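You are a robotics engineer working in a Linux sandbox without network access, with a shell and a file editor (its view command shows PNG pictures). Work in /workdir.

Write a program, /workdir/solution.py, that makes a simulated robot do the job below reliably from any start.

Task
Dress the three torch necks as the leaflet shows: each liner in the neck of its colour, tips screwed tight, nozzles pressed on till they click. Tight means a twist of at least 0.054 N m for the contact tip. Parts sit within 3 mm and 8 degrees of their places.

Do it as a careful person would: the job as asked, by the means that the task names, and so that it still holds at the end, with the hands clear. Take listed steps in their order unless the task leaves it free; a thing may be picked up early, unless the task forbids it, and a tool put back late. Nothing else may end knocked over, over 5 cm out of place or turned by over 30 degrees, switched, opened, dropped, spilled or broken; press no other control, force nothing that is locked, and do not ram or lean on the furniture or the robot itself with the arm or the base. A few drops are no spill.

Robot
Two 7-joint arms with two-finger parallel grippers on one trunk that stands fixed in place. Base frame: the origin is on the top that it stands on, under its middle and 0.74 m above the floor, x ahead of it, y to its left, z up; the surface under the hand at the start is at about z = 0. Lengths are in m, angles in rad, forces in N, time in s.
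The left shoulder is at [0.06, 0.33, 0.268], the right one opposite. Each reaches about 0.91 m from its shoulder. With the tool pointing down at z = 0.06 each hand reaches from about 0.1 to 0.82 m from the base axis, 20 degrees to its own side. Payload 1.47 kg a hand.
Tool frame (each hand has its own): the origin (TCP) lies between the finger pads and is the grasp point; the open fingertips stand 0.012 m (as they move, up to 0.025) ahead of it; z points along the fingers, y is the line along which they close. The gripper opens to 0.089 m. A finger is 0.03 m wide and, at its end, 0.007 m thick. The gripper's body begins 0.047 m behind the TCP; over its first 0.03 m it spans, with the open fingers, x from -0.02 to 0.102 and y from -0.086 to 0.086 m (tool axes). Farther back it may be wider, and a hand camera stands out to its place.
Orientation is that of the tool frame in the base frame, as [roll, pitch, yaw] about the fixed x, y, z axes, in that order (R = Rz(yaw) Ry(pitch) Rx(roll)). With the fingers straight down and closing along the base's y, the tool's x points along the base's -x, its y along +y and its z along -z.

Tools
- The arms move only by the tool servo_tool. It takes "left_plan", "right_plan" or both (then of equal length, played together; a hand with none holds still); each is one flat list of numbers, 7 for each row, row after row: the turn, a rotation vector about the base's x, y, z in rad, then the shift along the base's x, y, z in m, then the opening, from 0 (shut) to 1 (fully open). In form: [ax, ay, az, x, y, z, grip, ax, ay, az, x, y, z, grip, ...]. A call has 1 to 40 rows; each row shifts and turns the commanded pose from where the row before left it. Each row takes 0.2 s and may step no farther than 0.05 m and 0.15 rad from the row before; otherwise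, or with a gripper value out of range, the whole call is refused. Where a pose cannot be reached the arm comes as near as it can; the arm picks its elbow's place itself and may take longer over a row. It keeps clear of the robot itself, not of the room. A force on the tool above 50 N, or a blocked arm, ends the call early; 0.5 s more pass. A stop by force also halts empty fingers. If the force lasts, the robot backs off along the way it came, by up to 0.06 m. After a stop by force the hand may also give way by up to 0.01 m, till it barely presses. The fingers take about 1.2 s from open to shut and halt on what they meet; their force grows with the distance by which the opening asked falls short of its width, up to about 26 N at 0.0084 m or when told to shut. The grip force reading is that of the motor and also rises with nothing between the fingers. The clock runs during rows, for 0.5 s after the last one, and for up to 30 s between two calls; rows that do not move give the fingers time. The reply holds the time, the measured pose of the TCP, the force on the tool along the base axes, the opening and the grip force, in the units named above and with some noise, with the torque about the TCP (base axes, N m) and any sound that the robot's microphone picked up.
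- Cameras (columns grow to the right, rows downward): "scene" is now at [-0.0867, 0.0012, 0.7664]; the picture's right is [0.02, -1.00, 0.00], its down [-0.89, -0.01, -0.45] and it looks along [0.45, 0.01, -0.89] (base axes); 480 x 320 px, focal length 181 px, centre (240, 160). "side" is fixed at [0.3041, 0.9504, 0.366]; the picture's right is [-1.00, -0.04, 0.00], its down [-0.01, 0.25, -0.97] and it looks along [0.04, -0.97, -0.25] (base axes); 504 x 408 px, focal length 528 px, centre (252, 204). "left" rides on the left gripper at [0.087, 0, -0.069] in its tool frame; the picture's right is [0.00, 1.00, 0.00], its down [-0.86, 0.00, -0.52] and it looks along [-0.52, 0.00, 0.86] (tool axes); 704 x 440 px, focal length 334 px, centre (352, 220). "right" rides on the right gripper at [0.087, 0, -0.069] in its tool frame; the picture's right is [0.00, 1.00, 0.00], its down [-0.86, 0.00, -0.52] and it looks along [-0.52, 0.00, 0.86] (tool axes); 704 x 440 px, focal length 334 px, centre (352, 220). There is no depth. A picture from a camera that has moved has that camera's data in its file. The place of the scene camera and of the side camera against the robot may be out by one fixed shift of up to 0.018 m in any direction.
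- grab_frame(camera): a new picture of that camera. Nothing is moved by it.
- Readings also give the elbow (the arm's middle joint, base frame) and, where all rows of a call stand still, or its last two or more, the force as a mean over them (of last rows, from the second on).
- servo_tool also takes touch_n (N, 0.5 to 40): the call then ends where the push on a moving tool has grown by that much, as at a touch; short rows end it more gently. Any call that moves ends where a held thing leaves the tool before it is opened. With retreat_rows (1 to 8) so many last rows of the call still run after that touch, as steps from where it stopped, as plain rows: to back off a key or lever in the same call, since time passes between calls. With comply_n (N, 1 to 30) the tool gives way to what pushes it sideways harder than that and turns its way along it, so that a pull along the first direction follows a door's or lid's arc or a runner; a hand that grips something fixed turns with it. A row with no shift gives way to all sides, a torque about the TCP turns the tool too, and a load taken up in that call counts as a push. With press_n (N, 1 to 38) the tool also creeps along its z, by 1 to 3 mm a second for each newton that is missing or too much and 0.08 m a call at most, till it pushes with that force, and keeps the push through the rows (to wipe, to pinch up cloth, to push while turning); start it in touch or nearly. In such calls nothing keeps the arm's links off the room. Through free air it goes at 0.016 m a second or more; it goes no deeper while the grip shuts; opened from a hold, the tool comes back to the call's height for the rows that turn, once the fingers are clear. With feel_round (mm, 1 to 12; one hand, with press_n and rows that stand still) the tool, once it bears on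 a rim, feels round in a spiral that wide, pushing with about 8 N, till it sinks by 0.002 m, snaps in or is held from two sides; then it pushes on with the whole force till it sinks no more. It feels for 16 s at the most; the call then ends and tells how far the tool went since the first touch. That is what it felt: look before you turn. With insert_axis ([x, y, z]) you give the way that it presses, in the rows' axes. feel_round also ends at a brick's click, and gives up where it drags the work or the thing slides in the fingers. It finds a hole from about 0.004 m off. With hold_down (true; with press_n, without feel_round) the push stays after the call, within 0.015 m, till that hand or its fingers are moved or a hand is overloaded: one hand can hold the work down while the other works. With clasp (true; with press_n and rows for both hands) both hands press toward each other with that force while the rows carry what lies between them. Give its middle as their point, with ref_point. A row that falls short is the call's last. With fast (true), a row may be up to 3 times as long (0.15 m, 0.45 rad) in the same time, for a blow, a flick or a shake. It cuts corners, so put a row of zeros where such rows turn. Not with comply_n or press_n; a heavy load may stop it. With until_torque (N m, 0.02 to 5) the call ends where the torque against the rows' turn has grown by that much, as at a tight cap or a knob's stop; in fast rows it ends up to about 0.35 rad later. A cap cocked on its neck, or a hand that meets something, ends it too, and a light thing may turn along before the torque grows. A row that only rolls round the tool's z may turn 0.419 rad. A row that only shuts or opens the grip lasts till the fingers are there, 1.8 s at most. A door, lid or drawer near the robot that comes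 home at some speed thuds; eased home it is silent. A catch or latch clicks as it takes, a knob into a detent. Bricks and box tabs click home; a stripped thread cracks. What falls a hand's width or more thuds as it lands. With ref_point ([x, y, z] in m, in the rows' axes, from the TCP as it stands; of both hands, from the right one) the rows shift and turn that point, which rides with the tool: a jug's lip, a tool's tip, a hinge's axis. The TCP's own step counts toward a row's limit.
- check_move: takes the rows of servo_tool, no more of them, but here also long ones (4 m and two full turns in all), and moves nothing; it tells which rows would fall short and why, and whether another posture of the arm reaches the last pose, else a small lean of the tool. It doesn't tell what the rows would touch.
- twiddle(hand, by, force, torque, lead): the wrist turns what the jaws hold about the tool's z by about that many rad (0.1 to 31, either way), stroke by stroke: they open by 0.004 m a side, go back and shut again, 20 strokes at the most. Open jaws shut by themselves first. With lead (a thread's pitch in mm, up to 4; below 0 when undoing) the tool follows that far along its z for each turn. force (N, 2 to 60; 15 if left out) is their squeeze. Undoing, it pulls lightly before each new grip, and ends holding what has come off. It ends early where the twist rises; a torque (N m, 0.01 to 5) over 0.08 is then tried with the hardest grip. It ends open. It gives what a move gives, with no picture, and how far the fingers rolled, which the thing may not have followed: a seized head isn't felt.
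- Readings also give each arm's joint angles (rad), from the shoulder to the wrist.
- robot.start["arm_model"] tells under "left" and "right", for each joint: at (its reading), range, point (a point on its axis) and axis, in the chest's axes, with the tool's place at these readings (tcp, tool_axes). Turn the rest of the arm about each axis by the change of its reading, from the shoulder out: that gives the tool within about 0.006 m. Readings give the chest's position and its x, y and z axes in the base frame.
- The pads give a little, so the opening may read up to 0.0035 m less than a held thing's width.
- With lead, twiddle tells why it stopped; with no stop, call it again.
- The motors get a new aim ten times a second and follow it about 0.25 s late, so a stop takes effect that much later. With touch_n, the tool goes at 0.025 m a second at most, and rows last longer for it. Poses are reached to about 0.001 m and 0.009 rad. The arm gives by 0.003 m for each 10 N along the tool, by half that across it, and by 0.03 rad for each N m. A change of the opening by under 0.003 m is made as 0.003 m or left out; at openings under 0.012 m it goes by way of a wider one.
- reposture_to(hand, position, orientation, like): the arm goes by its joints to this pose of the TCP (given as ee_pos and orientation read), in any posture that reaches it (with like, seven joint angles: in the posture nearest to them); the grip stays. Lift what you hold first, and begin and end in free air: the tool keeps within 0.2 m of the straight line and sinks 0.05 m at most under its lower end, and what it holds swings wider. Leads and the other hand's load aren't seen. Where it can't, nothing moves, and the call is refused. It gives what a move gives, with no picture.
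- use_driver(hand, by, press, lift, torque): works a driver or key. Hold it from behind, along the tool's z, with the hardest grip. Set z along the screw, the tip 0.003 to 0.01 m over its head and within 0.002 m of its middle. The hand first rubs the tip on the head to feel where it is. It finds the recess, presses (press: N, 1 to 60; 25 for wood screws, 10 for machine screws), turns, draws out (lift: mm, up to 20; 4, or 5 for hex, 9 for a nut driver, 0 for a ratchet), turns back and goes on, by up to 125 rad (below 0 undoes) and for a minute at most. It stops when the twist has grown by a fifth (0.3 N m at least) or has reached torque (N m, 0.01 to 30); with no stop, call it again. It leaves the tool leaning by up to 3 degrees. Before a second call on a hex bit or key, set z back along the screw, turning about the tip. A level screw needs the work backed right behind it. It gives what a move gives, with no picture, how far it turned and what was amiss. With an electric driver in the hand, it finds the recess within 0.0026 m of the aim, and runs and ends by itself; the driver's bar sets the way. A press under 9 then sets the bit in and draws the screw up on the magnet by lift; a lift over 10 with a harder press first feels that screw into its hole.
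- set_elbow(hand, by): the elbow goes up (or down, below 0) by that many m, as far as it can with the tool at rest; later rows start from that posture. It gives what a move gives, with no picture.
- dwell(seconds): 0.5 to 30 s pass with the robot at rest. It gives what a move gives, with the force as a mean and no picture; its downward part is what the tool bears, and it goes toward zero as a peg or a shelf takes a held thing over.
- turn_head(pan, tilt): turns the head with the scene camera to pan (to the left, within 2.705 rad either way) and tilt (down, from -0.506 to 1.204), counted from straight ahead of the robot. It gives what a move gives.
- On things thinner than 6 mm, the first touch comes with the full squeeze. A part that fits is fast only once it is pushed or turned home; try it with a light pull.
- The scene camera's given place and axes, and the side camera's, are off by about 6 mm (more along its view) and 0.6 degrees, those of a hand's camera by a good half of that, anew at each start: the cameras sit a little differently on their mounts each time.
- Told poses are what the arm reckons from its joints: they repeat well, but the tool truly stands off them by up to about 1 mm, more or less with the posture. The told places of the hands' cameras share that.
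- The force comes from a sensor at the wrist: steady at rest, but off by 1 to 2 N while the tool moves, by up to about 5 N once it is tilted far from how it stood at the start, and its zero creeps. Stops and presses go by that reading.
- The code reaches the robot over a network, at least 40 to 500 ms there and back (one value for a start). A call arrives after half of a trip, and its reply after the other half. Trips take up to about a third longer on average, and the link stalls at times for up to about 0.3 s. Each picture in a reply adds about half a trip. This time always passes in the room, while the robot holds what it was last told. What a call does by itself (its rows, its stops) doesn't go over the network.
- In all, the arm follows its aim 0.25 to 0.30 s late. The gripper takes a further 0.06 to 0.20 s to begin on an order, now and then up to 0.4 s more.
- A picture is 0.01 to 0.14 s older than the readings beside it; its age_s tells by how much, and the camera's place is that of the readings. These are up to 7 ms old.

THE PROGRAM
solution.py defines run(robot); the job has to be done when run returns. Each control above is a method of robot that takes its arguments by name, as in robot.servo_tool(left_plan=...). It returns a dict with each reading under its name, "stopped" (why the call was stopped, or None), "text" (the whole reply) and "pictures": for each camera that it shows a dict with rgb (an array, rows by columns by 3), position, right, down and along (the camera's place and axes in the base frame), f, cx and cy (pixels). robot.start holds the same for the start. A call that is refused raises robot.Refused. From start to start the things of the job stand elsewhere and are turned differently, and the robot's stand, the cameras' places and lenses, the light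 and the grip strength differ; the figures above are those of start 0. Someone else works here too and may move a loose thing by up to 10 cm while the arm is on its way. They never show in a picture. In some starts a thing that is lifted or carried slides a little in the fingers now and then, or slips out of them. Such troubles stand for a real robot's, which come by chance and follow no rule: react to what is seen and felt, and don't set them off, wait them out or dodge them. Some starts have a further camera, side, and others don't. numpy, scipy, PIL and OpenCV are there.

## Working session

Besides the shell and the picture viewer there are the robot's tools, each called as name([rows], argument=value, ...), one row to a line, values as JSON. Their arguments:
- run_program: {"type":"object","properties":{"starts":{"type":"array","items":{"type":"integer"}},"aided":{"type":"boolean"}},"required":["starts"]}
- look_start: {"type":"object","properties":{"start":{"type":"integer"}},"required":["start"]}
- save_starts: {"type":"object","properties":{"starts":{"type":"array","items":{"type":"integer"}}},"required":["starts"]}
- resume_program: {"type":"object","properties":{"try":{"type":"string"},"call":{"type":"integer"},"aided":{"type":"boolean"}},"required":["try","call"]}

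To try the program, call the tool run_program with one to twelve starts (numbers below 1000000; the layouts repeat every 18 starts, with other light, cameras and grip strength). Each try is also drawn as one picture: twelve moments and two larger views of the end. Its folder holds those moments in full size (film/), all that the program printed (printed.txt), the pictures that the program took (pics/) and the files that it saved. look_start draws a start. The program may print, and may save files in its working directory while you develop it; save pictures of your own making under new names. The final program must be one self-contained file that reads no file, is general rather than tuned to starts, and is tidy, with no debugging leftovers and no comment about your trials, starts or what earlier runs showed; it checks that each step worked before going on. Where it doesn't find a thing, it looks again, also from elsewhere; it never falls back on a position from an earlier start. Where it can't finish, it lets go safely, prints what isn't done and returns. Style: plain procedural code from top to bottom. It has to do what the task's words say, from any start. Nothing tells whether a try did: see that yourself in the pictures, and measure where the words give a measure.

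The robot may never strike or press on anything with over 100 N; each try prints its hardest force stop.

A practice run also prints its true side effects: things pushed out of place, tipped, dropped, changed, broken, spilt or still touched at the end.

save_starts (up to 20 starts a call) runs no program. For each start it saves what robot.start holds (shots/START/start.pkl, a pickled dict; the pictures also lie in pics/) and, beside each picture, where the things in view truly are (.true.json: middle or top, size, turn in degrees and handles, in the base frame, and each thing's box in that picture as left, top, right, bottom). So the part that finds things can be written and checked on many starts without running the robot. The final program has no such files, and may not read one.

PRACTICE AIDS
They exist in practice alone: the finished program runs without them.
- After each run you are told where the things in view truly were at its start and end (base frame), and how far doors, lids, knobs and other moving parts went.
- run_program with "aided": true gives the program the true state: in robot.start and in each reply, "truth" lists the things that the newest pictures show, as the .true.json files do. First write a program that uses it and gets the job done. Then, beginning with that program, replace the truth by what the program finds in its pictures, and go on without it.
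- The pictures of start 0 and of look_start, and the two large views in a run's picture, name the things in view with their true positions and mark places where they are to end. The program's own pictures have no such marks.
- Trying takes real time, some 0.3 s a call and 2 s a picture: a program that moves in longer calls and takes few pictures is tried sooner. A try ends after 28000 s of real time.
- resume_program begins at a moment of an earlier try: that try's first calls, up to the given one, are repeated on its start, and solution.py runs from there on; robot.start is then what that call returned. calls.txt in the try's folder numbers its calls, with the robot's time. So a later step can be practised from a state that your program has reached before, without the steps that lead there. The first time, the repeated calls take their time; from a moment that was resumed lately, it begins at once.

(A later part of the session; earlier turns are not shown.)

```bash
cd /workdir && ls runs | tail -20 && grep -h '@@' runs/036_*/log.txt | cut -c1-200 | head -120; grep -l -e CRASH runs/036_*/log.txt
```

```text
035_start82
035_start89
035_start94
035_start95
035_start96
035_start97
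035_start98
035_start99
036_start0
036_start1
036_start11
036_start13
036_start2
036_start3
036_start4
036_start5
036_start6
036_start7
036_start8
036_start9
@@ drop red liner lift [405. 250.  73.] rel [ 65. 200.  73.] | truth d=[ 0.2  0.1 29. ] tilt 0 yaw -72.0 z [0.004, 0.054]
@@ recovered red liner 18 calls 1 troubles
@@ drop red liner lift [404. 249.  78.] rel [ 65. 200.  78.] | truth d=[ 2.7 -0.5 29. ] tilt 7 yaw -45.0 z [0.004, 0.054]
@@ recovered red liner 20 calls 1 troubles
@@ drop blue liner neck [335. 148. 172.] rel [ -5.  98. 172.] | truth d=[-78. 132.   2.] tilt 90 yaw 30.0 z [-0.001, 0.006]
@@ recovered blue liner 21 calls 3 troubles
@@ drop blue liner route [349.   6. 188.] rel [  9. -44. 188.] | truth d=[77.5 65.5  2. ] tilt 90 yaw -139.0 z [-0.001, 0.006]
@@ recovered blue liner 36 calls 3 troubles
@@ drop ring route [433.  -8. 170.] rel [ 94. -58. 170.] | truth d=[  8.7 -14.5  12. ] tilt 90 yaw -147.0 z [-0.004, 0.027]
@@ recovered ring 39 calls 2 troubles
@@ drop ring route [ 365. -324.  147.] rel [  26. -374.  147.] | truth d=[ 29.6 -10.5   6. ] tilt 180 yaw 30.0 z [0.0, 0.012]
@@ recovered ring 17 calls 2 troubles
@@ drop ring route [350.  35. 154.] rel [ 10. -15. 154.] | truth d=[ 25.2 -37.7  40. ] tilt 180 yaw 142.0 z [0.034, 0.046]
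@@ FAILED ring chaos limit
@@ drop diffuser lift [465. 306.  34.] rel [125. 257.  34.] | truth d=[ 2.3 -7.4  7. ] tilt 0 yaw 158.0 z [0.0, 0.014]
@@ recovered diffuser 36 calls 1 troubles
@@ drop diffuser lift [466. 298.  62.] rel [127. 248.  62.] | truth d=[0.6 0.8 7. ] tilt 0 yaw 148.0 z [0.0, 0.014]
@@ recovered diffuser 17 calls 1 troubles
@@ drop diffuser route [378. 166. 159.] rel [ 39. 116. 159.] | truth d=[94.8 10.1  7. ] tilt 0 yaw -42.0 z [0.0, 0.014]
@@ recovered diffuser 18 calls 2 troubles
@@ drop tip route [206. -21. 163.] rel [-134.  -70.  163.] | truth d=[ -4.6 -49.3   6. ] tilt 91 yaw 168.0 z [-0.003, 0.016]
@@ recovered tip 24 calls 1 troubles
@@ drop tip route [ 320. -164.  149.] rel [ -19. -214.  149.] | truth d=[-62.1   1.1   6. ] tilt 91 yaw 112.0 z [0.0, 0.013]
@@ recovered tip 27 calls 1 troubles
@@ drop tip route [346. -69. 188.] rel [   7. -119.  188.] | truth d=[-39.5 -60.1  19. ] tilt 0 yaw 30.0 z [0.0, 0.037]
@@ recovered tip 22 calls 2 troubles
@@ drop nozzle route [ 350. -209.   86.] rel [  10. -258.   86.] | truth d=[15.9 -1.3 27. ] tilt 0 yaw -40.0 z [0.0, 0.054]
@@ recovered nozzle 34 calls 2 troubles
@@ drop nozzle neck [325.  38. 174.] rel [-14. -12. 174.] | truth d=[-198.2   31.8   13. ] tilt 90 yaw 160.0 z [-0.004, 0.03]
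@@ recovered nozzle 31 calls 3 troubles
@@ drop nozzle route [ 382. -151.  151.] rel [  43. -201.  151.] | truth d=[  -3.3 -141.8   13. ] tilt 90 yaw -2.0 z [-0.004, 0.03]
@@ recovered nozzle 40 calls 1 troubles
@@ drop red liner lift [306. 101. 102.] rel [ 65. 200. 102.] | truth d=[ 1.4 -2.7 29. ] tilt 9 yaw -45.0 z [0.004, 0.054]
@@ recovered red liner 20 calls 1 troubles
@@ drop red liner route [299.  79. 201.] rel [ 58. 178. 201.] | truth d=[ -9.7 -23.9   7. ] tilt 80 yaw -12.0 z [-0.001, 0.014]
@@ recovered red liner 100 calls 5 troubles
@@ drop blue liner lift [304. 150.  82.] rel [ 64. 249.  82.] | truth d=[ 2.6  0.6 29. ] tilt 5 yaw -76.0 z [0.004, 0.054]
@@ recovered blue liner 40 calls 1 troubles
@@ drop blue liner route [305. 142. 160.] rel [ 64. 241. 160.] | truth d=[37.3 13.4  2. ] tilt 90 yaw -157.0 z [-0.001, 0.006]
@@ recovered blue liner 19 calls 2 troubles
@@ drop ring route [392.  25. 203.] rel [152. 124. 203.] | truth d=[-45.1  -5.5   6. ] tilt 180 yaw -18.0 z [0.0, 0.012]
@@ recovered ring 33 calls 2 troubles
@@ drop ring route [390. 242.  60.] rel [149. 341.  60.] | truth d=[-0.8 -0.9  6. ] tilt 180 yaw 35.0 z [0.0, 0.012]
@@ recovered ring 17 calls 2 troubles
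@@ drop ring route [ 305. -121.  164.] rel [ 64. -22. 164.] | truth d=[54.4 29.3  6. ] tilt 180 yaw -58.0 z [0.0, 0.012]
@@ recovered ring 35 calls 2 troubles
@@ drop diffuser route [234. -96. 156.] rel [ -7.   3. 156.] | truth d=[-36.   15.1   7. ] tilt 180 yaw -123.0 z [0.0, 0.014]
@@ recovered diffuser 34 calls 3 troubles
@@ drop diffuser route [219. -85. 160.] rel [-22.  14. 160.] | truth d=[-1.  -1.2 15. ] tilt 180 yaw 46.0 z [0.008, 0.022]
@@ recovered diffuser 65 calls 3 troubles
@@ drop diffuser route [181. -25. 165.] rel [-60.  74. 165.] | truth d=[-2.   0.3  7. ] tilt 180 yaw -11.0 z [0.0, 0.014]
@@ recovered diffuser 18 calls 2 troubles
@@ drop tip route [345. -76. 144.] rel [105.  23. 144.] | truth d=[ -1.2 -23.2   6. ] tilt 91 yaw -57.0 z [0.0, 0.013]
@@ recovered tip 22 calls 1 troubles
@@ drop tip route [322. -39.  72.] rel [81. 60. 72.] | truth d=[20.2 44.7  6. ] tilt 91 yaw 164.0 z [-0.003, 0.016]
@@ recovered tip 18 calls 1 troubles
@@ drop tip route [242.  65. 159.] rel [  2. 164. 159.] | truth d=[-66.2 -40.1   6. ] tilt 91 yaw 4.0 z [-0.003, 0.016]
@@ recovered tip 44 calls 2 troubles
@@ drop nozzle neck [ 226. -105.  174.] rel [-14.  -7. 174.] | truth d=[-135.4   20.5   13. ] tilt 90 yaw -25.0 z [-0.002, 0.028]
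@@ recovered nozzle 48 calls 3 troubles
@@ drop nozzle route [363. 131. 170.] rel [122. 230. 170.] | truth d=[   0.4 -208.    27. ] tilt 0 yaw 120.0 z [0.0, 0.054]
@@ FAILED nozzle chaos search limit
@@ drop yellow liner lift [354. 199.  95.] rel [ 65. 299.  95.] | truth d=[ 2.8  0.3 29. ] tilt 8 yaw -75.0 z [0.004, 0.054]
@@ recovered yellow liner 29 calls 1 troubles
@@ drop yellow liner route [320. -50. 171.] rel [ 31.  49. 171.] | truth d=[  3.7 -30.5  36. ] tilt 90 yaw 14.0 z [0.033, 0.04]
@@ FAILED yellow liner chaos search limit
@@ drop blue liner route [355. -44. 183.] rel [ 66.  56. 183.] | truth d=[ 34.1 -65.7   2. ] tilt 90 yaw 117.0 z [-0.001, 0.006]
@@ recovered blue liner 19 calls 2 troubles
@@ drop blue liner lift [ 388. -111.   55.] rel [ 99. -11.  55.] | truth d=[-21.3   1.7   2. ] tilt 90 yaw -174.0 z [-0.001, 0.006]
@@ recovered blue liner 42 calls 1 troubles
@@ drop ring lift [144. 119.  49.] rel [-145.  219.   49.] | truth d=[0.9 2.7 6. ] tilt 0 yaw 6.0 z [0.0, 0.012]
@@ recovered ring 17 calls 1 troubles
@@ drop ring neck [ 278. -200.  153.] rel [ -11. -100.  153.] | truth d=[-53.   99.9   6. ] tilt 0 yaw 30.0 z [0.0, 0.012]
@@ recovered ring 32 calls 3 troubles
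@@ drop ring lift [  60. -174.   48.] rel [-230.  -74.   48.] | truth d=[7.2 5.7 6. ] tilt 0 yaw 13.0 z [0.0, 0.012]
@@ recovered ring 25 calls 2 troubles
@@ drop diffuser neck [309. -90. 154.] rel [ 19.  10. 154.] | truth d=[66.2 59.1  7. ] tilt 0 yaw -61.0 z [0.0, 0.014]
@@ recovered diffuser 43 calls 4 troubles
@@ drop diffuser route [156. -52.  62.] rel [-133.   48.   62.] | truth d=[-0.4  2.   7. ] tilt 0 yaw -76.0 z [0.0, 0.014]
@@ recovered diffuser 28 calls 2 troubles
@@ drop diffuser neck [ 279. -124.  154.] rel [-10. -24. 154.] | truth d=[-107.9   -1.     7. ] tilt 0 yaw -91.0 z [0.0, 0.014]
@@ recovered diffuser 21 calls 3 troubles
@@ drop tip route [ 338. -320.   85.] rel [  49. -220.   85.] | truth d=[ 36.7 -72.2   6. ] tilt 91 yaw 109.0 z [-0.003, 0.016]
@@ recovered tip 19 calls 1 troubles
@@ drop tip lift [ 371. -393.   28.] rel [  82. -293.   28.] | truth d=[25.9 11.6  6. ] tilt 91 yaw -74.0 z [-0.003, 0.016]
@@ recovered tip 19 calls 1 troubles
@@ drop tip route [ 382. -181.   73.] rel [ 92. -81.  73.] | truth d=[ 93.3 -84.1   6. ] tilt 91 yaw 86.0 z [-0.003, 0.016]
@@ recovered tip 32 calls 1 troubles
@@ drop nozzle route [ 237. -173.  224.] rel [-52. -73. 224.] | truth d=[ -22.1 -102.4   13. ] tilt 90 yaw -42.0 z [0.0, 0.026]
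@@ recovered nozzle 20 calls 1 troubles
@@ drop nozzle neck [ 287. -203.  174.] rel [  -2. -103.  174.] | truth d=[-72.4 -72.1  13. ] tilt 90 yaw -42.0 z [0.0, 0.026]
@@ recovered nozzle 29 calls 3 troubles
@@ drop nozzle route [ 376. -150.  157.] rel [ 87. -50. 157.] | truth d=[ -24.9 -172.    13. ] tilt 90 yaw -6.0 z [-0.005, 0.031]
@@ recovered nozzle 19 calls 1 troubles
@@ drop blue liner lift [355. 199.  80.] rel [ 65. 249.  80.] | truth d=[-1.1 -0.2 29. ] tilt 0 yaw -105.0 z [0.004, 0.054]
@@ recovered blue liner 20 calls 1 troubles
@@ drop blue liner route [355. 188. 160.] rel [ 65. 237. 160.] | truth d=[28.7 -4.7  2. ] tilt 90 yaw -13.0 z [-0.001, 0.006]
@@ recovered blue liner 104 calls 5 troubles
@@ drop red liner lift [239. 208.  53.] rel [-51. 258.  53.] | truth d=[11.1 20.8  2. ] tilt 90 yaw 165.0 z [-0.001, 0.006]
@@ recovered red liner 19 calls 1 troubles
@@ drop red liner neck [296. -28. 172.] rel [  5.  22. 172.] | truth d=[-30.6   1.9  10. ] tilt 89 yaw 173.0 z [0.006, 0.015]
@@ FAILED red liner chaos search limit
@@ drop ring route [426.  45. 180.] rel [135.  95. 180.] | truth d=[ 1.3 -1.3  6. ] tilt 0 yaw -44.0 z [0.0, 0.012]
@@ recovered ring 16 calls 2 troubles
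@@ drop ring route [318. -37. 156.] rel [ 28.  13. 156.] | truth d=[ 75.9 -22.3   6. ] tilt 0 yaw -146.0 z [0.0, 0.012]
@@ recovered ring 19 calls 2 troubles
@@ drop ring route [342. -59. 162.] rel [ 52.  -9. 162.] | truth d=[124.7  -2.8   6. ] tilt 180 yaw 38.0 z [0.0, 0.012]
@@ recovered ring 34 calls 2 troubles
@@ drop diffuser neck [ 282. -112.  154.] rel [ -8. -62. 154.] 
@@ FAILED diffuser chaos search limit
@@ drop tip neck [314.  33. 166.] rel [ 24.  82. 166.] 
@@ recovered tip 25 calls 3 troubles
@@ drop tip route [365.  18. 220.] rel [ 75.  68. 220.] 
@@ recovered tip 44 calls 2 troubles
@@ drop tip route [287.  27. 214.] rel [ -3.  77. 214.] | truth d=[-38.5 -93.1   6. ] tilt 91 yaw 5.0 z [-0.003, 0.016]
@@ recovered tip 38 calls 2 troubles
@@ drop nozzle route [ 417. -438.   67.] rel [ 127. -388.   67.] | truth d=[-43.4 -46.2  13. ] tilt 90 yaw 136.0 z [-0.005, 0.031]
@@ recovered nozzle 17 calls 1 troubles
@@ drop nozzle lift [ 374. -484.   30.] rel [  84. -435.   30.] | truth d=[-0.1  6.4 13. ] tilt 90 yaw 137.0 z [-0.004, 0.03]
@@ recovered nozzle 19 calls 1 troubles
```

```bash
cd /workdir && wc -l src/*.py && cat dev/build.sh && cat dev/x4.py
```

```text
   152 src/10_geometry.py
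   137 src/20_arms.py
    98 src/30_shapes.py
   156 src/40_vision.py
    61 src/45_colours.py
   127 src/50_room.py
   190 src/55_parts.py
   351 src/60_motion.py
    99 src/70_grasps.py
   247 src/75_looking.py
   248 src/80_handling.py
   235 src/85_necks.py
   123 src/90_job.py
  2224 total
#!/bin/bash
# build.sh [debug [RUN CALL [experiment.py]]]
cd /workdir; cat src/*.py > solution.py
[ "$1" = debug ] && cat dev/debug.py >> solution.py
if [ -n "$2" ]; then python3 - "$2" "$3" >> solution.py <<'P'
import sys,pickle,base64,zlib,glob
d=glob.glob(f'/workdir/runs/{sys.argv[1]}*')[0]; f=open(d+'/dump.pkl','rb'); n=int(sys.argv[2]); job=None
while True:
    try: e=pickle.load(f)
    except EOFError: break
    if e[0] in('dress','mark','height') and e[1]==n: job=e[2][0]
assert job is not None
print('import base64,zlib\n_JOB=_pk.loads(zlib.decompress(base64.b64decode(%r)))'%base64.b64encode(zlib.compress(pickle.dumps(job))))
print(f'''_S['n']={n}
def new_job(robot):
    _JOB['robot']=robot; _S['job']=_JOB; return _JOB
def survey(job): pass
''')
P
fi
[ -n "$4" ] && cat "$4" >> solution.py
python3 -c "compile(open('/workdir/solution.py').read(),'s','exec')"

# ---- chaos: practise recovery from drops
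_R=np.random.default_rng(); _C={'on':False,'drops':0}
class _Next(BaseException): pass
def _drop(job,hand,where):
    kind=job['held'][hand]['kind']; c=apply(tool_pose(job,hand),middle(kind,job['held'][hand]['pose']))
    for p in job['parts']:
        if p['kind']==kind and p['fit']>SURE: p['spare']=True; p['due']=1e9
    _C['drops']+=1; _C['n']=_S['n']; _C['k']=0
    job['robot'].servo_tool(**{hand+'_plan':[0,0,0,0,0,0,float((opening(job,hand)+.004)/OPEN)]})
    job['robot'].servo_tool(**{hand+'_plan':[0,0,0,0,0,0,float((opening(job,hand)+.004)/OPEN)]*5})
    job['robot'].grab_frame(camera='scene')
    log('@@ drop',kind,where,_mm(c,0),'rel',_mm(c-job['necks']['red'],0),_near(kind,c*[1,1,0]))
    call(job,'servo_tool',**{hand+'_plan':[0,0,0,0,0,0,0]})
def believed(job,kind): return [p for p in job['parts'] if p['kind']==kind and p['fit']>SURE and not p.get('spare')]
_pick,_follow=pick,follow_route
def pick(job,kind):
    _pick(job,kind); h=holder(job)
    if job['held'][h]['use']!='shift':
        if _C['drops'] and _C['n']: log('@@ recovered',kind,_S['n']-_C['n'],'calls',_C['k'],'troubles'); _C['n']=0
        if _C['drops']>=_C['max']: put_down(job,h); raise _Next
        if _R.random()<(.6 if 'liner' in kind and not _C['drops'] else .25):
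            move_by(job,h,-_R.uniform(0,.04)*Z); _drop(job,h,'lift')
def follow_route(job,hand,route,target=None):
    H=job['held'][hand]
    if H and H['use']!='shift' and _C['drops']<_C['max'] and _R.random()<(.8 if H['use']=='fit' else .4):
        path=np.vstack([steps_between(a,b) for a,b in zip(route,route[1:])]); k=_R.integers(len(path))
        ends=np.cumsum([len(steps_between(a,b)) for a,b in zip(route,route[1:])])
        _follow(job,hand,route[:1+int((ends<=k).sum())]+[path[k]]); _drop(job,hand,'route')
    _follow(job,hand,route,target)
def set_on(job,hand,colour):
    move_by(job,hand,_R.uniform(.012,.03)*heading(_R.uniform(0,6.3))); _drop(job,hand,'neck')
def finish(job,hand,kind,colour): return False
_btn=bring_to_neck
def bring_to_neck(job,hand,kind,colour):
    if job['held'][hand]: _btn(job,hand,kind,colour)
def print(*a,**k):
    if 'file' in k: return _print(*a,**k)
    log('!!!',*a); _C['k']=_C.get('k',0)+1
    if _C['k']>8: raise Hopeless('chaos limit')
_scan=scan
def scan(job,*a):
    if _C.get('n') and _S['n']-_C['n']>170: raise Hopeless('chaos search limit')
    _scan(job,*a)
def _run(robot):
    job=new_job(robot); survey(job)
    for kind,n in [(c+' liner',2) for c in _R.permutation(NECK_COLOURS)[:2]]+[(k,3) for k in('ring','diffuser','tip','nozzle')]:
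        _C.update(drops=0,max=n,n=0,k=0)
        for p in job['parts']: p.pop('spare',0); p.pop('due',0)
        try: dress(job,str(kind),str(_R.choice(NECK_COLOURS)))
        except _Next: pass
        except Hopeless as e:
            log('@@ FAILED',kind,e); _C.update(max=0,k=-20); let_go_safely(job)
```

```bash
cd /workdir && for f in runs/036_*/log.txt; do grep '@@' $f | grep -B1 FAILED | cut -c1-170 | sed "s|^|$(basename $(dirname $f)) |"; done; echo; grep -h '@@' runs/036_*/log.txt | awk '{print $2}' | sort | uniq -c; grep -c leant runs/036_*/log.txt
```

```text
036_start0 @@ drop ring route [350.  35. 154.] rel [ 10. -15. 154.] | truth d=[ 25.2 -37.7  40. ] tilt 180 yaw 142.0 z [0.034, 0.046]
036_start0 @@ FAILED ring chaos limit
036_start1 @@ drop nozzle route [363. 131. 170.] rel [122. 230. 170.] | truth d=[   0.4 -208.    27. ] tilt 0 yaw 120.0 z [0.0, 0.054]
036_start1 @@ FAILED nozzle chaos search limit
036_start11 @@ drop yellow liner route [320. -50. 171.] rel [ 31.  49. 171.] | truth d=[  3.7 -30.5  36. ] tilt 90 yaw 14.0 z [0.033, 0.04]
036_start11 @@ FAILED yellow liner chaos search limit
036_start13 @@ drop red liner neck [296. -28. 172.] rel [  5.  22. 172.] | truth d=[-30.6   1.9  10. ] tilt 89 yaw 173.0 z [0.006, 0.015]
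036_start13 @@ FAILED red liner chaos search limit
036_start13 --
036_start13 @@ drop diffuser neck [ 282. -112.  154.] rel [ -8. -62. 154.] 
036_start13 @@ FAILED diffuser chaos search limit
036_start2 @@ drop blue liner route [245.  35. 202.] rel [  4.  37. 202.] | truth d=[ 1.6  3.6 59. ] tilt 0 yaw 16.0 z [0.034, 0.084]
036_start2 @@ FAILED blue liner chaos search limit
036_start2 --
036_start2 @@ drop tip route [278. -22. 210.] rel [ 37. -20. 210.] | truth d=[-38.4 -39.5  40. ] tilt 91 yaw 173.0 z [0.031, 0.05]
036_start2 @@ FAILED tip chaos search limit
036_start2 @@ drop nozzle route [241.  83. 215.] rel [ -1.  85. 215.] | truth d=[ -1.    0.8 129. ] tilt 1 yaw -6.0 z [0.102, 0.157]
036_start2 @@ FAILED nozzle chaos search limit
036_start3 @@ recovered tip 21 calls 1 troubles
036_start3 @@ FAILED tip chaos limit
036_start4 @@ drop yellow liner route [ 212. -117.  163.] rel [ -28. -117.  163.] | truth d=[ 45.3 -23.2   2. ] tilt 90 yaw 91.0 z [-0.001, 0.006]
036_start4 @@ FAILED yellow liner chaos limit
036_start4 @@ drop red liner neck [260. -18. 172.] rel [ 20. -17. 172.] | truth d=[ 0.4 -0.5 59. ] tilt 0 yaw 139.0 z [0.034, 0.084]
036_start4 @@ FAILED red liner chaos search limit
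036_start6 @@ drop diffuser neck [ 307. -163.  154.] rel [ 17. -64. 154.] 
036_start6 @@ FAILED diffuser chaos search limit
036_start6 --
036_start6 @@ recovered tip 23 calls 1 troubles
036_start6 @@ FAILED tip chaos limit
036_start7 @@ drop tip route [ 376. -118.  107.] rel [  85. -117.  107.] | truth d=[-31.7 -41.1   6. ] tilt 91 yaw 25.0 z [0.0, 0.013]
036_start7 @@ FAILED tip chaos limit
036_start7 --
036_start7 @@ drop nozzle route [291.  84. 214.] rel [  0.  85. 214.] | truth d=[ -1.1  -0.1 119. ] tilt 0 yaw 111.0 z [0.092, 0.146]
036_start7 @@ FAILED nozzle chaos search limit
036_start8 @@ drop blue liner route [410.  35. 176.] rel [ 70.  85. 176.] | truth d=[  9.1 -36.2   2. ] tilt 90 yaw 147.0 z [-0.001, 0.006]
036_start8 @@ FAILED blue liner chaos search limit
036_start8 --
036_start8 @@ drop ring route [ 341. -135.  153.] rel [  1. -85. 153.] | truth d=[-0.6  0.1 98. ] tilt 0 yaw -89.0 z [0.092, 0.104]
036_start8 @@ FAILED ring chaos search limit
036_start9 @@ drop red liner lift [393.  61.  80.] rel [ 53. 110.  80.] | truth d=[ -1.4 -20.3  10. ] tilt 90 yaw -178.0 z [0.007, 0.014]
036_start9 @@ FAILED red liner chaos search limit
036_start9 --
036_start9 @@ drop diffuser neck [335. -68. 154.] rel [ -5. -19. 154.] | truth d=[98.2 74.3  7. ] tilt 0 yaw -79.0 z [0.0, 0.014]
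036_start9 @@ FAILED diffuser chaos search limit
036_start9 --
036_start9 @@ drop tip route [367.  54. 173.] rel [ 27. 103. 173.] | truth d=[ 0.4 -0.3 53. ] tilt 0 yaw 18.0 z [0.034, 0.071]
036_start9 @@ FAILED tip chaos search limit

     20 FAILED
    180 drop
    162 recovered
runs/036_start0/log.txt:0
runs/036_start1/log.txt:0
runs/036_start11/log.txt:0
runs/036_start13/log.txt:0
runs/036_start2/log.txt:0
runs/036_start3/log.txt:5
runs/036_start4/log.txt:0
runs/036_start5/log.txt:0
runs/036_start6/log.txt:0
runs/036_start7/log.txt:0
runs/036_start8/log.txt:0
runs/036_start9/log.txt:0
```

```bash
cd /workdir && cat src/10_geometry.py src/20_arms.py src/30_shapes.py
```

```text
"""Dress three torch necks with liners, rings, diffusers, contact tips and nozzles.

The hand cameras find the necks and the parts by fitting their shapes to the pictures. Each part is picked up, passed
to the other hand where it lies the wrong way for its neck, lined up under both cameras, lowered by touch and then
measured on its seat. Tips are screwed down till the wrist feels the twist, nozzles pushed till they click.
"""
import re
from contextlib import suppress
from itertools import product

import cv2
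import numpy as np
from scipy.spatial.transform import Rotation

MM = 0.001
X, Y, Z = np.eye(3)
DOWN = np.diag([-1.0, 1.0, -1.0])
HANDS = ("left", "right")
OPEN = 0.0888


# ---------------------------------------------------------------- geometry

def unit(v):
    v = np.asarray(v, float)
    return v / (np.linalg.norm(v, axis=-1, keepdims=True) + 1e-12)


def norm(v):
    return np.linalg.norm(v, axis=-1)


def turn(vector):
    return Rotation.from_rotvec(vector).as_matrix()


def rotvec(R):
    return Rotation.from_matrix(R).as_rotvec()


def pose(R=np.eye(3), p=(0, 0, 0)):
    T = np.eye(4)
    T[:3, :3] = R
    T[:3, 3] = p
    return T


def inverse(T):
    return pose(T[:3, :3].T, -T[:3, :3].T @ T[:3, 3])


def apply(T, points):
    return np.asarray(points) @ T[:3, :3].T + T[:3, 3]


def shifted(T, shift):
    return pose(T[:3, :3], T[:3, 3] + shift)


def frame(axis, hint=(0.6, 0.48, 0.64)):
    """Axes with z along `axis` and x as near to `hint` as can be."""
    z = unit(axis)
    y = unit(np.cross(z, hint))
    return np.stack([np.cross(y, z), y, z], axis=-1)


def ramp(values, zero, one):
    return np.clip((values - zero) / (one - zero), 0, 1)


def grid(*axes):
    return np.stack(np.meshgrid(*axes, indexing="ij"), axis=-1)


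def heading(angle):
    return np.stack([np.cos(angle), np.sin(angle), 0.0 * angle], axis=-1)


def swing(a, b):
    """The shortest rotation that takes direction a to direction b."""
    axis = np.cross(a, b)
    return turn(unit(axis) * np.arctan2(norm(axis), np.dot(a, b)))


def box(T, low, high):
    """A box between two corners given in the axes of T: its pose and its half sizes."""
    low, high = np.array(low, float), np.array(high, float)
    return T @ pose(p=(low + high) / 2), np.abs(high - low) / 2


def stack(boxes):
    return np.array([b[0] for b in boxes]), np.array([b[1] for b in boxes])


def point_gaps(points, boxes):
    """Distance of each point from each box."""
    poses, halves = stack(boxes)
    local = np.einsum("...mi,mij->...mj", points[..., None, :] - poses[:, :3, 3], poses[:, :3, :3])
    outside = np.abs(local) - halves
    return norm(np.maximum(outside, 0)) + np.minimum(outside.max(-1), 0)


def box_gaps(frames, carried, boxes):
    """Least gap between the boxes and the boxes carried square in each of the frames (separating axes)."""
    own_poses, own_halves = stack(carried)
    gaps = np.full(len(frames), 1.0)
    own = frames[:, :3, :3].transpose(0, 2, 1)
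    reach = (norm(own_poses[:, :3, 3]) + norm(own_halves)).max()
    distances = point_gaps(frames[:, :3, 3], boxes)
    for (T, half), distance in zip(boxes, distances.T):
        near = distance < reach + 0.04
        a, b = own[near], T[:3, :3].T
        crossed = unit(np.cross(a[:, :, None], b[None, None]).reshape(-1, 9, 3))
        axes = np.concatenate([a, np.broadcast_to(b, a.shape), crossed], axis=1)
        local = axes @ a.transpose(0, 2, 1)
        apart = np.abs(axes @ (frames[near, :3, 3] - T[:3, 3])[..., None] + local @ own_poses[:, :3, 3].T)
        apart -= np.abs(local) @ own_halves.T + (np.abs(axes @ b.T) @ half)[..., None]
        apart[norm(axes) < 0.5] = -1
        gaps[near] = np.minimum(gaps[near], apart.max(1).min(1))
    return gaps


def box_hits(origin, directions, T, half):
    """How far the rays run till they meet the box; infinite where they miss."""
    start = apply(inverse(T), origin)
    along = directions @ T[:3, :3] + 1e-12
    a, b = (-half - start) / along, (half - start) / along
    enter, leave = np.minimum(a, b).max(-1), np.maximum(a, b).min(-1)
    return np.where((enter < leave) & (enter > 0), enter, np.inf)


def ball_hits(origin, directions, centre, size):
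    along = directions @ (centre - origin)
    depth = size ** 2 - norm(centre - origin) ** 2 + along ** 2
    return np.where((depth > 0) & (along > size), along - np.sqrt(np.abs(depth)), np.inf)


def climb(score, starts, spread, rounds=5, count=80):
    """The best row found by trying rows ever closer around the best ones so far, and its score."""
    random = np.random.default_rng(len(starts))
    rows = np.array(starts, float)
    for level in range(rounds):
        leaders = rows[np.argsort(-score(rows))[:max(1, 6 - 2 * level)]]
        tries = leaders[np.arange(count) % len(leaders)]
        rows = np.vstack([leaders, tries + random.normal(size=tries.shape) * spread * 0.6 ** level])
    scores = score(rows)
    return rows[scores.argmax()], scores.max()


def fittest(found):
    """Of some rows, each with its score, the best."""
    return max(found, key=lambda pair: pair[1])


# ---------------------------------------------------------------- the arms

def arm_model(start, hand):
    """Joint axes of one arm at its start posture, and balls that cover its links.

    The robot keeps its hands farther from an arm's shoulder and foot than their shapes ask: the balls that aren't
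    "real", and those of the "post", stand for that.
    """
    model = start["arm_model"][hand]
    chest = pose(np.array(start["chest axes"]).T, start["chest position"])
    points = apply(chest, model["point"])
    axes = unit(np.array(model["axis"]) @ chest[:3, :3].T)
    tool = chest @ pose(turn(rotvec(np.array(model["tool_axes"]).T)), model["tcp"])
    shoulder, upper, elbow, wrist, flange = points[[1, 2, 3, 5, 6]]
    foot, forearm = shoulder * [1, 1, 0], axes[4] * np.dot(elbow - wrist, axes[4])
    balls = [(0, foot + [-0.006, 0, z], 0.058) for z in np.linspace(0.02, 0.195, 6)]
    balls += [(1, shoulder + k * axes[1], 0.063) for k in (-0.045, 0, 0.045)]
    balls += [(2, shoulder + k * (upper - shoulder), 0.062) for k in (0.3, 0.55, 0.8)]
    balls += [(3, elbow + k * axes[3], 0.055) for k in (-0.04, 0.04)]
    balls += [(4, wrist + k * forearm, 0.055) for k in (0.9, 0.7, 0.5)]
    balls += [(5, wrist + 0.25 * forearm, 0.06), (5, wrist, 0.065)]
    balls += [(6, flange - k * tool[:3, 2], 0.046) for k in (0.0, 0.05, 0.1)]
    wider = [(2, shoulder + k * (upper - shoulder) + side * axes[1], 0.061)
             for k, side in product((0, 0.18, 0.36), (-0.08, 0.08))]
    wider += [(3, upper + 0.1 * (shoulder - upper) + side * axes[3], 0.068) for side in (-0.035, 0.035)]
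    links, centres, radii = map(np.array, zip(*balls, *wider))
    return {"points": points, "axes": axes, "at": np.array(model["at"]), "range": np.array(model["range"]),
            "tool": tool, "side": np.sign(axes[0, 2]), "foot": foot,
            "links": links, "centres": centres, "radii": radii, "real": np.arange(len(links)) < len(balls),
            "post": foot + np.array([[17, 0, 51], [-27, 0, 56], [10, 0, 147]]) * MM,
            "girth": np.array([72, 74, 62]) * MM}


def link_motions(arm, joints):
    """For each posture, how the base and the seven links have moved since the start."""
    angles = np.atleast_2d(joints) - arm["at"]
    motions = np.tile(np.eye(4), (len(angles), 8, 1, 1))
    for i, (point, axis) in enumerate(zip(arm["points"], arm["axes"])):
        K = np.cross(np.eye(3), axis)
        a = angles[:, i, None, None]
        step = motions[:, i + 1]
        step[:, :3, :3] += np.sin(a) * K + (1 - np.cos(a)) * (K @ K)
        step[:, :3, 3] = point - step[:, :3, :3] @ point
        motions[:, i + 1] = motions[:, i] @ step
    return motions


def tool_poses(arm, joints):
    return link_motions(arm, joints)[:, 7] @ arm["tool"]


def arm_balls(arm, joints):
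    motions = link_motions(arm, joints)[:, arm["links"]]
    return np.einsum("nkij,kj->nki", motions[..., :3, :3], arm["centres"]) + motions[..., :3, 3]


def solve_joints(arm, targets, seeds, rounds=25):
    """Postures near the seeds that reach the targets, with the upper arm's twist kept; and which ones do."""
    joints = np.array(seeds, float)
    for _ in range(rounds):
        motions = link_motions(arm, joints)
        tool = motions[:, 7] @ arm["tool"]
        error = np.hstack([targets[:, :3, 3] - tool[:, :3, 3],
                           0.2 * rotvec(targets[:, :3, :3] @ tool[:, :3, :3].transpose(0, 2, 1))])
        axes = np.einsum("nkij,kj->nki", motions[:, :7, :3, :3], arm["axes"])
        points = np.einsum("nkij,kj->nki", motions[:, :7, :3, :3], arm["points"]) + motions[:, :7, :3, 3]
        J = np.concatenate([np.cross(axes, tool[:, None, :3, 3] - points), 0.2 * axes], axis=2)
        J[:, 2] = 0
        normal = J.transpose(0, 2, 1) @ J + 1e-4 * np.eye(6)
        step = (J @ np.linalg.solve(normal, error[..., None]))[..., 0]
        joints += step / np.maximum(1, np.abs(step).max(1, keepdims=True) / 0.5)
    joints[:, 0::2] = (joints[:, 0::2] + np.pi) % (2 * np.pi) - np.pi
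    return joints, norm(error) < 0.5 * MM


def elbow_up_seeds(arm, targets, twist, wrist=0):
    """Rough elbow-up postures for the targets; `wrist` is 1 or -1 to turn it over, which reaches closer to the base."""
    reach = targets[:, :3, 3] - 0.247 * targets[:, :3, 2] - arm["points"][1]
    bearing = np.arctan2(reach[:, 1], reach[:, 0])
    seeds = np.tile([0, 0, twist, 1.9, 2.6 * wrist, -0.4 if wrist else 1.2, 0], (len(targets), 1)).astype(float)
    seeds[:, 0] = arm["side"] * bearing
    seeds[:, 1] = 2.6 * (norm(reach[:, :2]) - 0.42)
    seeds[:, 3] = 1.9 - 2.5 * (norm(reach[:, :2]) - 0.4)
    tool = tool_poses(arm, seeds)
    across = np.einsum("nji,nj->ni", tool[:, :3, :3], targets[:, :3, 0])
    seeds[:, 6] = np.sign(arm["axes"][6] @ arm["tool"][:3, 2]) * np.arctan2(across[:, 1], across[:, 0])
    return seeds


def joint_margin(arm, joints):
    return np.minimum(joints - arm["range"][:, 0], arm["range"][:, 1] - joints).min(-1)


def finger_end(width):
    """How far the fingertips stand ahead of the TCP at this opening."""
    return np.sqrt(0.055 ** 2 - (0.035465 - (OPEN - min(width, OPEN)) / 2) ** 2) - 0.0299


def finger_boxes(width):
    """The two fingers with their ribs, in the tool frame."""
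    boxes = []
    for side in (1, -1):
        tip = pose(p=(0, side * width / 2, finger_end(width)))
        boxes.append(box(tip, [-16 * MM, 0, 0], np.array([16, side * 7, -42]) * MM))
        boxes.append(box(tip, np.array([-8, side * 7, -12]) * MM, np.array([8, side * 14, -42]) * MM))
    return boxes


def gripper_boxes(width):
    """Fingers, links, body and camera, in the tool frame."""
    end, half = finger_end(width) / MM, width / MM / 2
    links = 55 + 0.72 * half
    corners = [([-17, -half - 24, end - 42], [17, half + 24, end - 54]),
               ([-19, -half - 36, end - 54], [19, half + 36, end - 70]),
               ([-18, -links, end - 66], [18, links, -102]),
               ([-28, -55, -55], [28, 55, -90]), ([-40, -55, -90], [40, 55, -155]),
               ([68, -17, -60], [105, 17, -102]), ([30, -8, -80], [85, 8, -132]), ([-59, -22, -78], [-30, 22, -120])]
    return finger_boxes(width) + [box(np.eye(4), np.array(a) * MM, np.array(b) * MM) for a, b in corners]


def disc_boxes(centre, radius, height, count=4):
    """Boxes that together cover an upright cylinder."""
    corner = np.array([radius, np.tan(np.pi / 2 / count) * radius, 0])
    return [box(pose(turn(k * np.pi / count * Z), centre), -corner, corner + height * Z) for k in range(count)]


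def stand_boxes(arms):
    """The camera mast, the flanges that the arms stand on, and their plugs."""
    boxes = disc_boxes(np.zeros(3), 0.05, 0.055)
    boxes.append(box(np.eye(4), [-0.09, -0.04, 0.05], [0.06, 0.045, 0.105]))
    boxes.append(box(pose(turn(-0.12 * Y)), [-0.03, -0.025, 0.1], [0.025, 0.025, 0.85]))
    for arm in arms.values():
        boxes += disc_boxes(arm["foot"], 0.063, 0.009, 6)
        boxes.append(box(pose(p=arm["foot"]), [-0.105, -0.04, 0], [-0.04, 0.04, 0.05]))
    return boxes


# ---------------------------------------------------------------- shapes of the parts

# Outer profile from foot to top as (height, radius), and the bores at the foot and at the top, in mm.
LINER = ([(0, 2.5), (50, 2.5)], (0, 0))
SHAPES = {
    "blue liner": LINER, "red liner": LINER, "yellow liner": LINER,
    "ring": ([(0, 11.5), (12, 11.5)], (7.3, 7.3)),
    "diffuser": ([(0, 10), (14, 10)], (7.3, 7.3)),
    "tip": ([(0, 6.6), (14, 6.6), (14, 6), (25.4, 6), (37.2, 3.6)], (4.5, 0)),
    "nozzle": ([(0, 12.8), (12, 12.8), (12, 12), (32, 12), (54, 9.3)], (0, 7.6)),
    "collar": ([(77, 11.2), (92, 11.2)], (0, 0)),
    "stem": ([(92, 6.85), (117, 6.85), (118.5, 5.65), (118.5, 4.25), (127, 4.0)], (0, 0)),
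}
# The height of each part's foot when it is home, and how much of its length the fingers leave bare to put it there.
SEATS = {"blue liner": 0.092, "red liner": 0.092, "yellow liner": 0.092,
         "ring": 0.092, "diffuser": 0.104, "tip": 0.118, "nozzle": 0.104}
BARE = {"blue liner": 0.034, "red liner": 0.034, "yellow liner": 0.034,
        "ring": 0.003, "diffuser": 0.004, "tip": 0.016, "nozzle": 0.027}


def profile(kind):
    return np.array(SHAPES[kind][0], float) * MM


def length(kind):
    return profile(kind)[-1, 0]


def radius(kind):
    return profile(kind)[:, 1].max()


def middle(kind, T):
    return apply(T, length(kind) / 2 * Z)


def part_box(kind, T, margin=0.0):
    r = radius(kind) + margin
    return box(T, [-r, -r, profile(kind)[0, 0] - margin], [r, r, length(kind) + margin])


def flipped(kind, T):
    """The same room taken up, end for end."""
    return T @ pose(turn(np.pi * X), length(kind) * Z)


def inside_solid(kind, points, eyes):
    """Whether the way from each point to its eye leads through the solid; all in the solid's axes."""
    heights, radii = profile(kind).T
    rays = eyes[:, None] - points
    nearest = -(points[..., :2] * rays[..., :2]).sum(-1) / ((rays[..., :2] ** 2).sum(-1) + 1e-12)
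    levels = (heights - points[..., 2:]) / (rays[..., 2:] + 1e-12)
    steps = np.concatenate([np.maximum(nearest, 2e-4)[..., None], levels], axis=-1)
    probes = points[..., None, :] + steps[..., None] * rays[..., None, :]
    wall = np.interp(probes[..., 2], heights + np.linspace(-1e-6, 1e-6, len(heights)), radii, left=0, right=0)
    off_axis = norm(probes[..., :2])
    through_bore = (off_axis[..., 1:] < (min(SHAPES[kind][1]) + 0.1) * MM).all(-1)
    return ((steps > 1e-4) & (steps < 1) & (off_axis < wall - 0.2 * MM)).any(-1) & ~through_bore


def contour(kind, eyes, spacing):
    """Points on the edges that a round solid shows to each eye, their directions, which are seen, which bound it."""
    corners = profile(kind)
    bearing, distance = np.arctan2(eyes[:, 1], eyes[:, 0])[:, None], norm(eyes[:, :2])[:, None] + 1e-9
    points, tangents, seen, bounding = [], [], [], []

    def add(angles, r, h, tangent, visible, outer):
        c, s = np.cos(angles), np.sin(angles)
        points.append(np.stack([r * c, r * s, h + 0 * c], -1))
        outward, around, up = tangent
        tangents.append(np.stack([outward * c - around * s, outward * s + around * c, up + 0 * c], -1))
        seen.append(np.broadcast_to(visible, c.shape))
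        bounding.append(np.broadcast_to(outer, c.shape))

    for low, high in zip(corners, corners[1:]):
        count = int((high[0] - low[0]) / spacing)
        if count:
            h, r = (low + (np.arange(count)[:, None] + 0.5) / count * (high - low)).T
            slope = (high[1] - low[1]) / (high[0] - low[0])
            cosine = (r + (eyes[:, 2:] - h) * slope) / distance
            for side in (1, -1):
                add(bearing + side * np.arccos(np.clip(cosine, -1, 1)), r, h, (slope, 0, 1), np.abs(cosine) < 1, True)
    faces = unit(np.diff(np.vstack([corners[0] * [1, 0], corners, corners[-1] * [1, 0]]), axis=0))
    for (h, r), below, above in zip(corners, faces, faces[1:]):
        if below[1] * above[0] - below[0] * above[1] > 0.4:
            angles = bearing + np.linspace(0, 2 * np.pi, max(8, int(6.28 * r / spacing)), endpoint=False)
            facing = [face[0] * (distance * np.cos(angles - bearing) - r) - face[1] * (eyes[:, 2:] - h) > 0
                      for face in (below, above)]
            add(angles, r, h, (0, 1, 0), facing[0] | facing[1], facing[0] != facing[1])
    for bore, h, side in zip(np.array(SHAPES[kind][1]) * MM, corners[[0, -1], 0], (-1, 1)):
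        if bore:
            angles = bearing + np.linspace(0, 2 * np.pi, max(8, int(4 * bore / spacing)), endpoint=False)
            rise = side * (eyes[:, 2:] - h)
            through = 2 * min(SHAPES[kind][1]) * MM * np.cos(angles - bearing) * rise > 1.1 * length(kind) * distance
            add(angles, bore, h, (0, 1, 0), (rise > 0.3 * distance) | ((rise < 0) & through), False)
    return tuple(np.concatenate(column, axis=1) for column in (points, tangents, seen, bounding))
```

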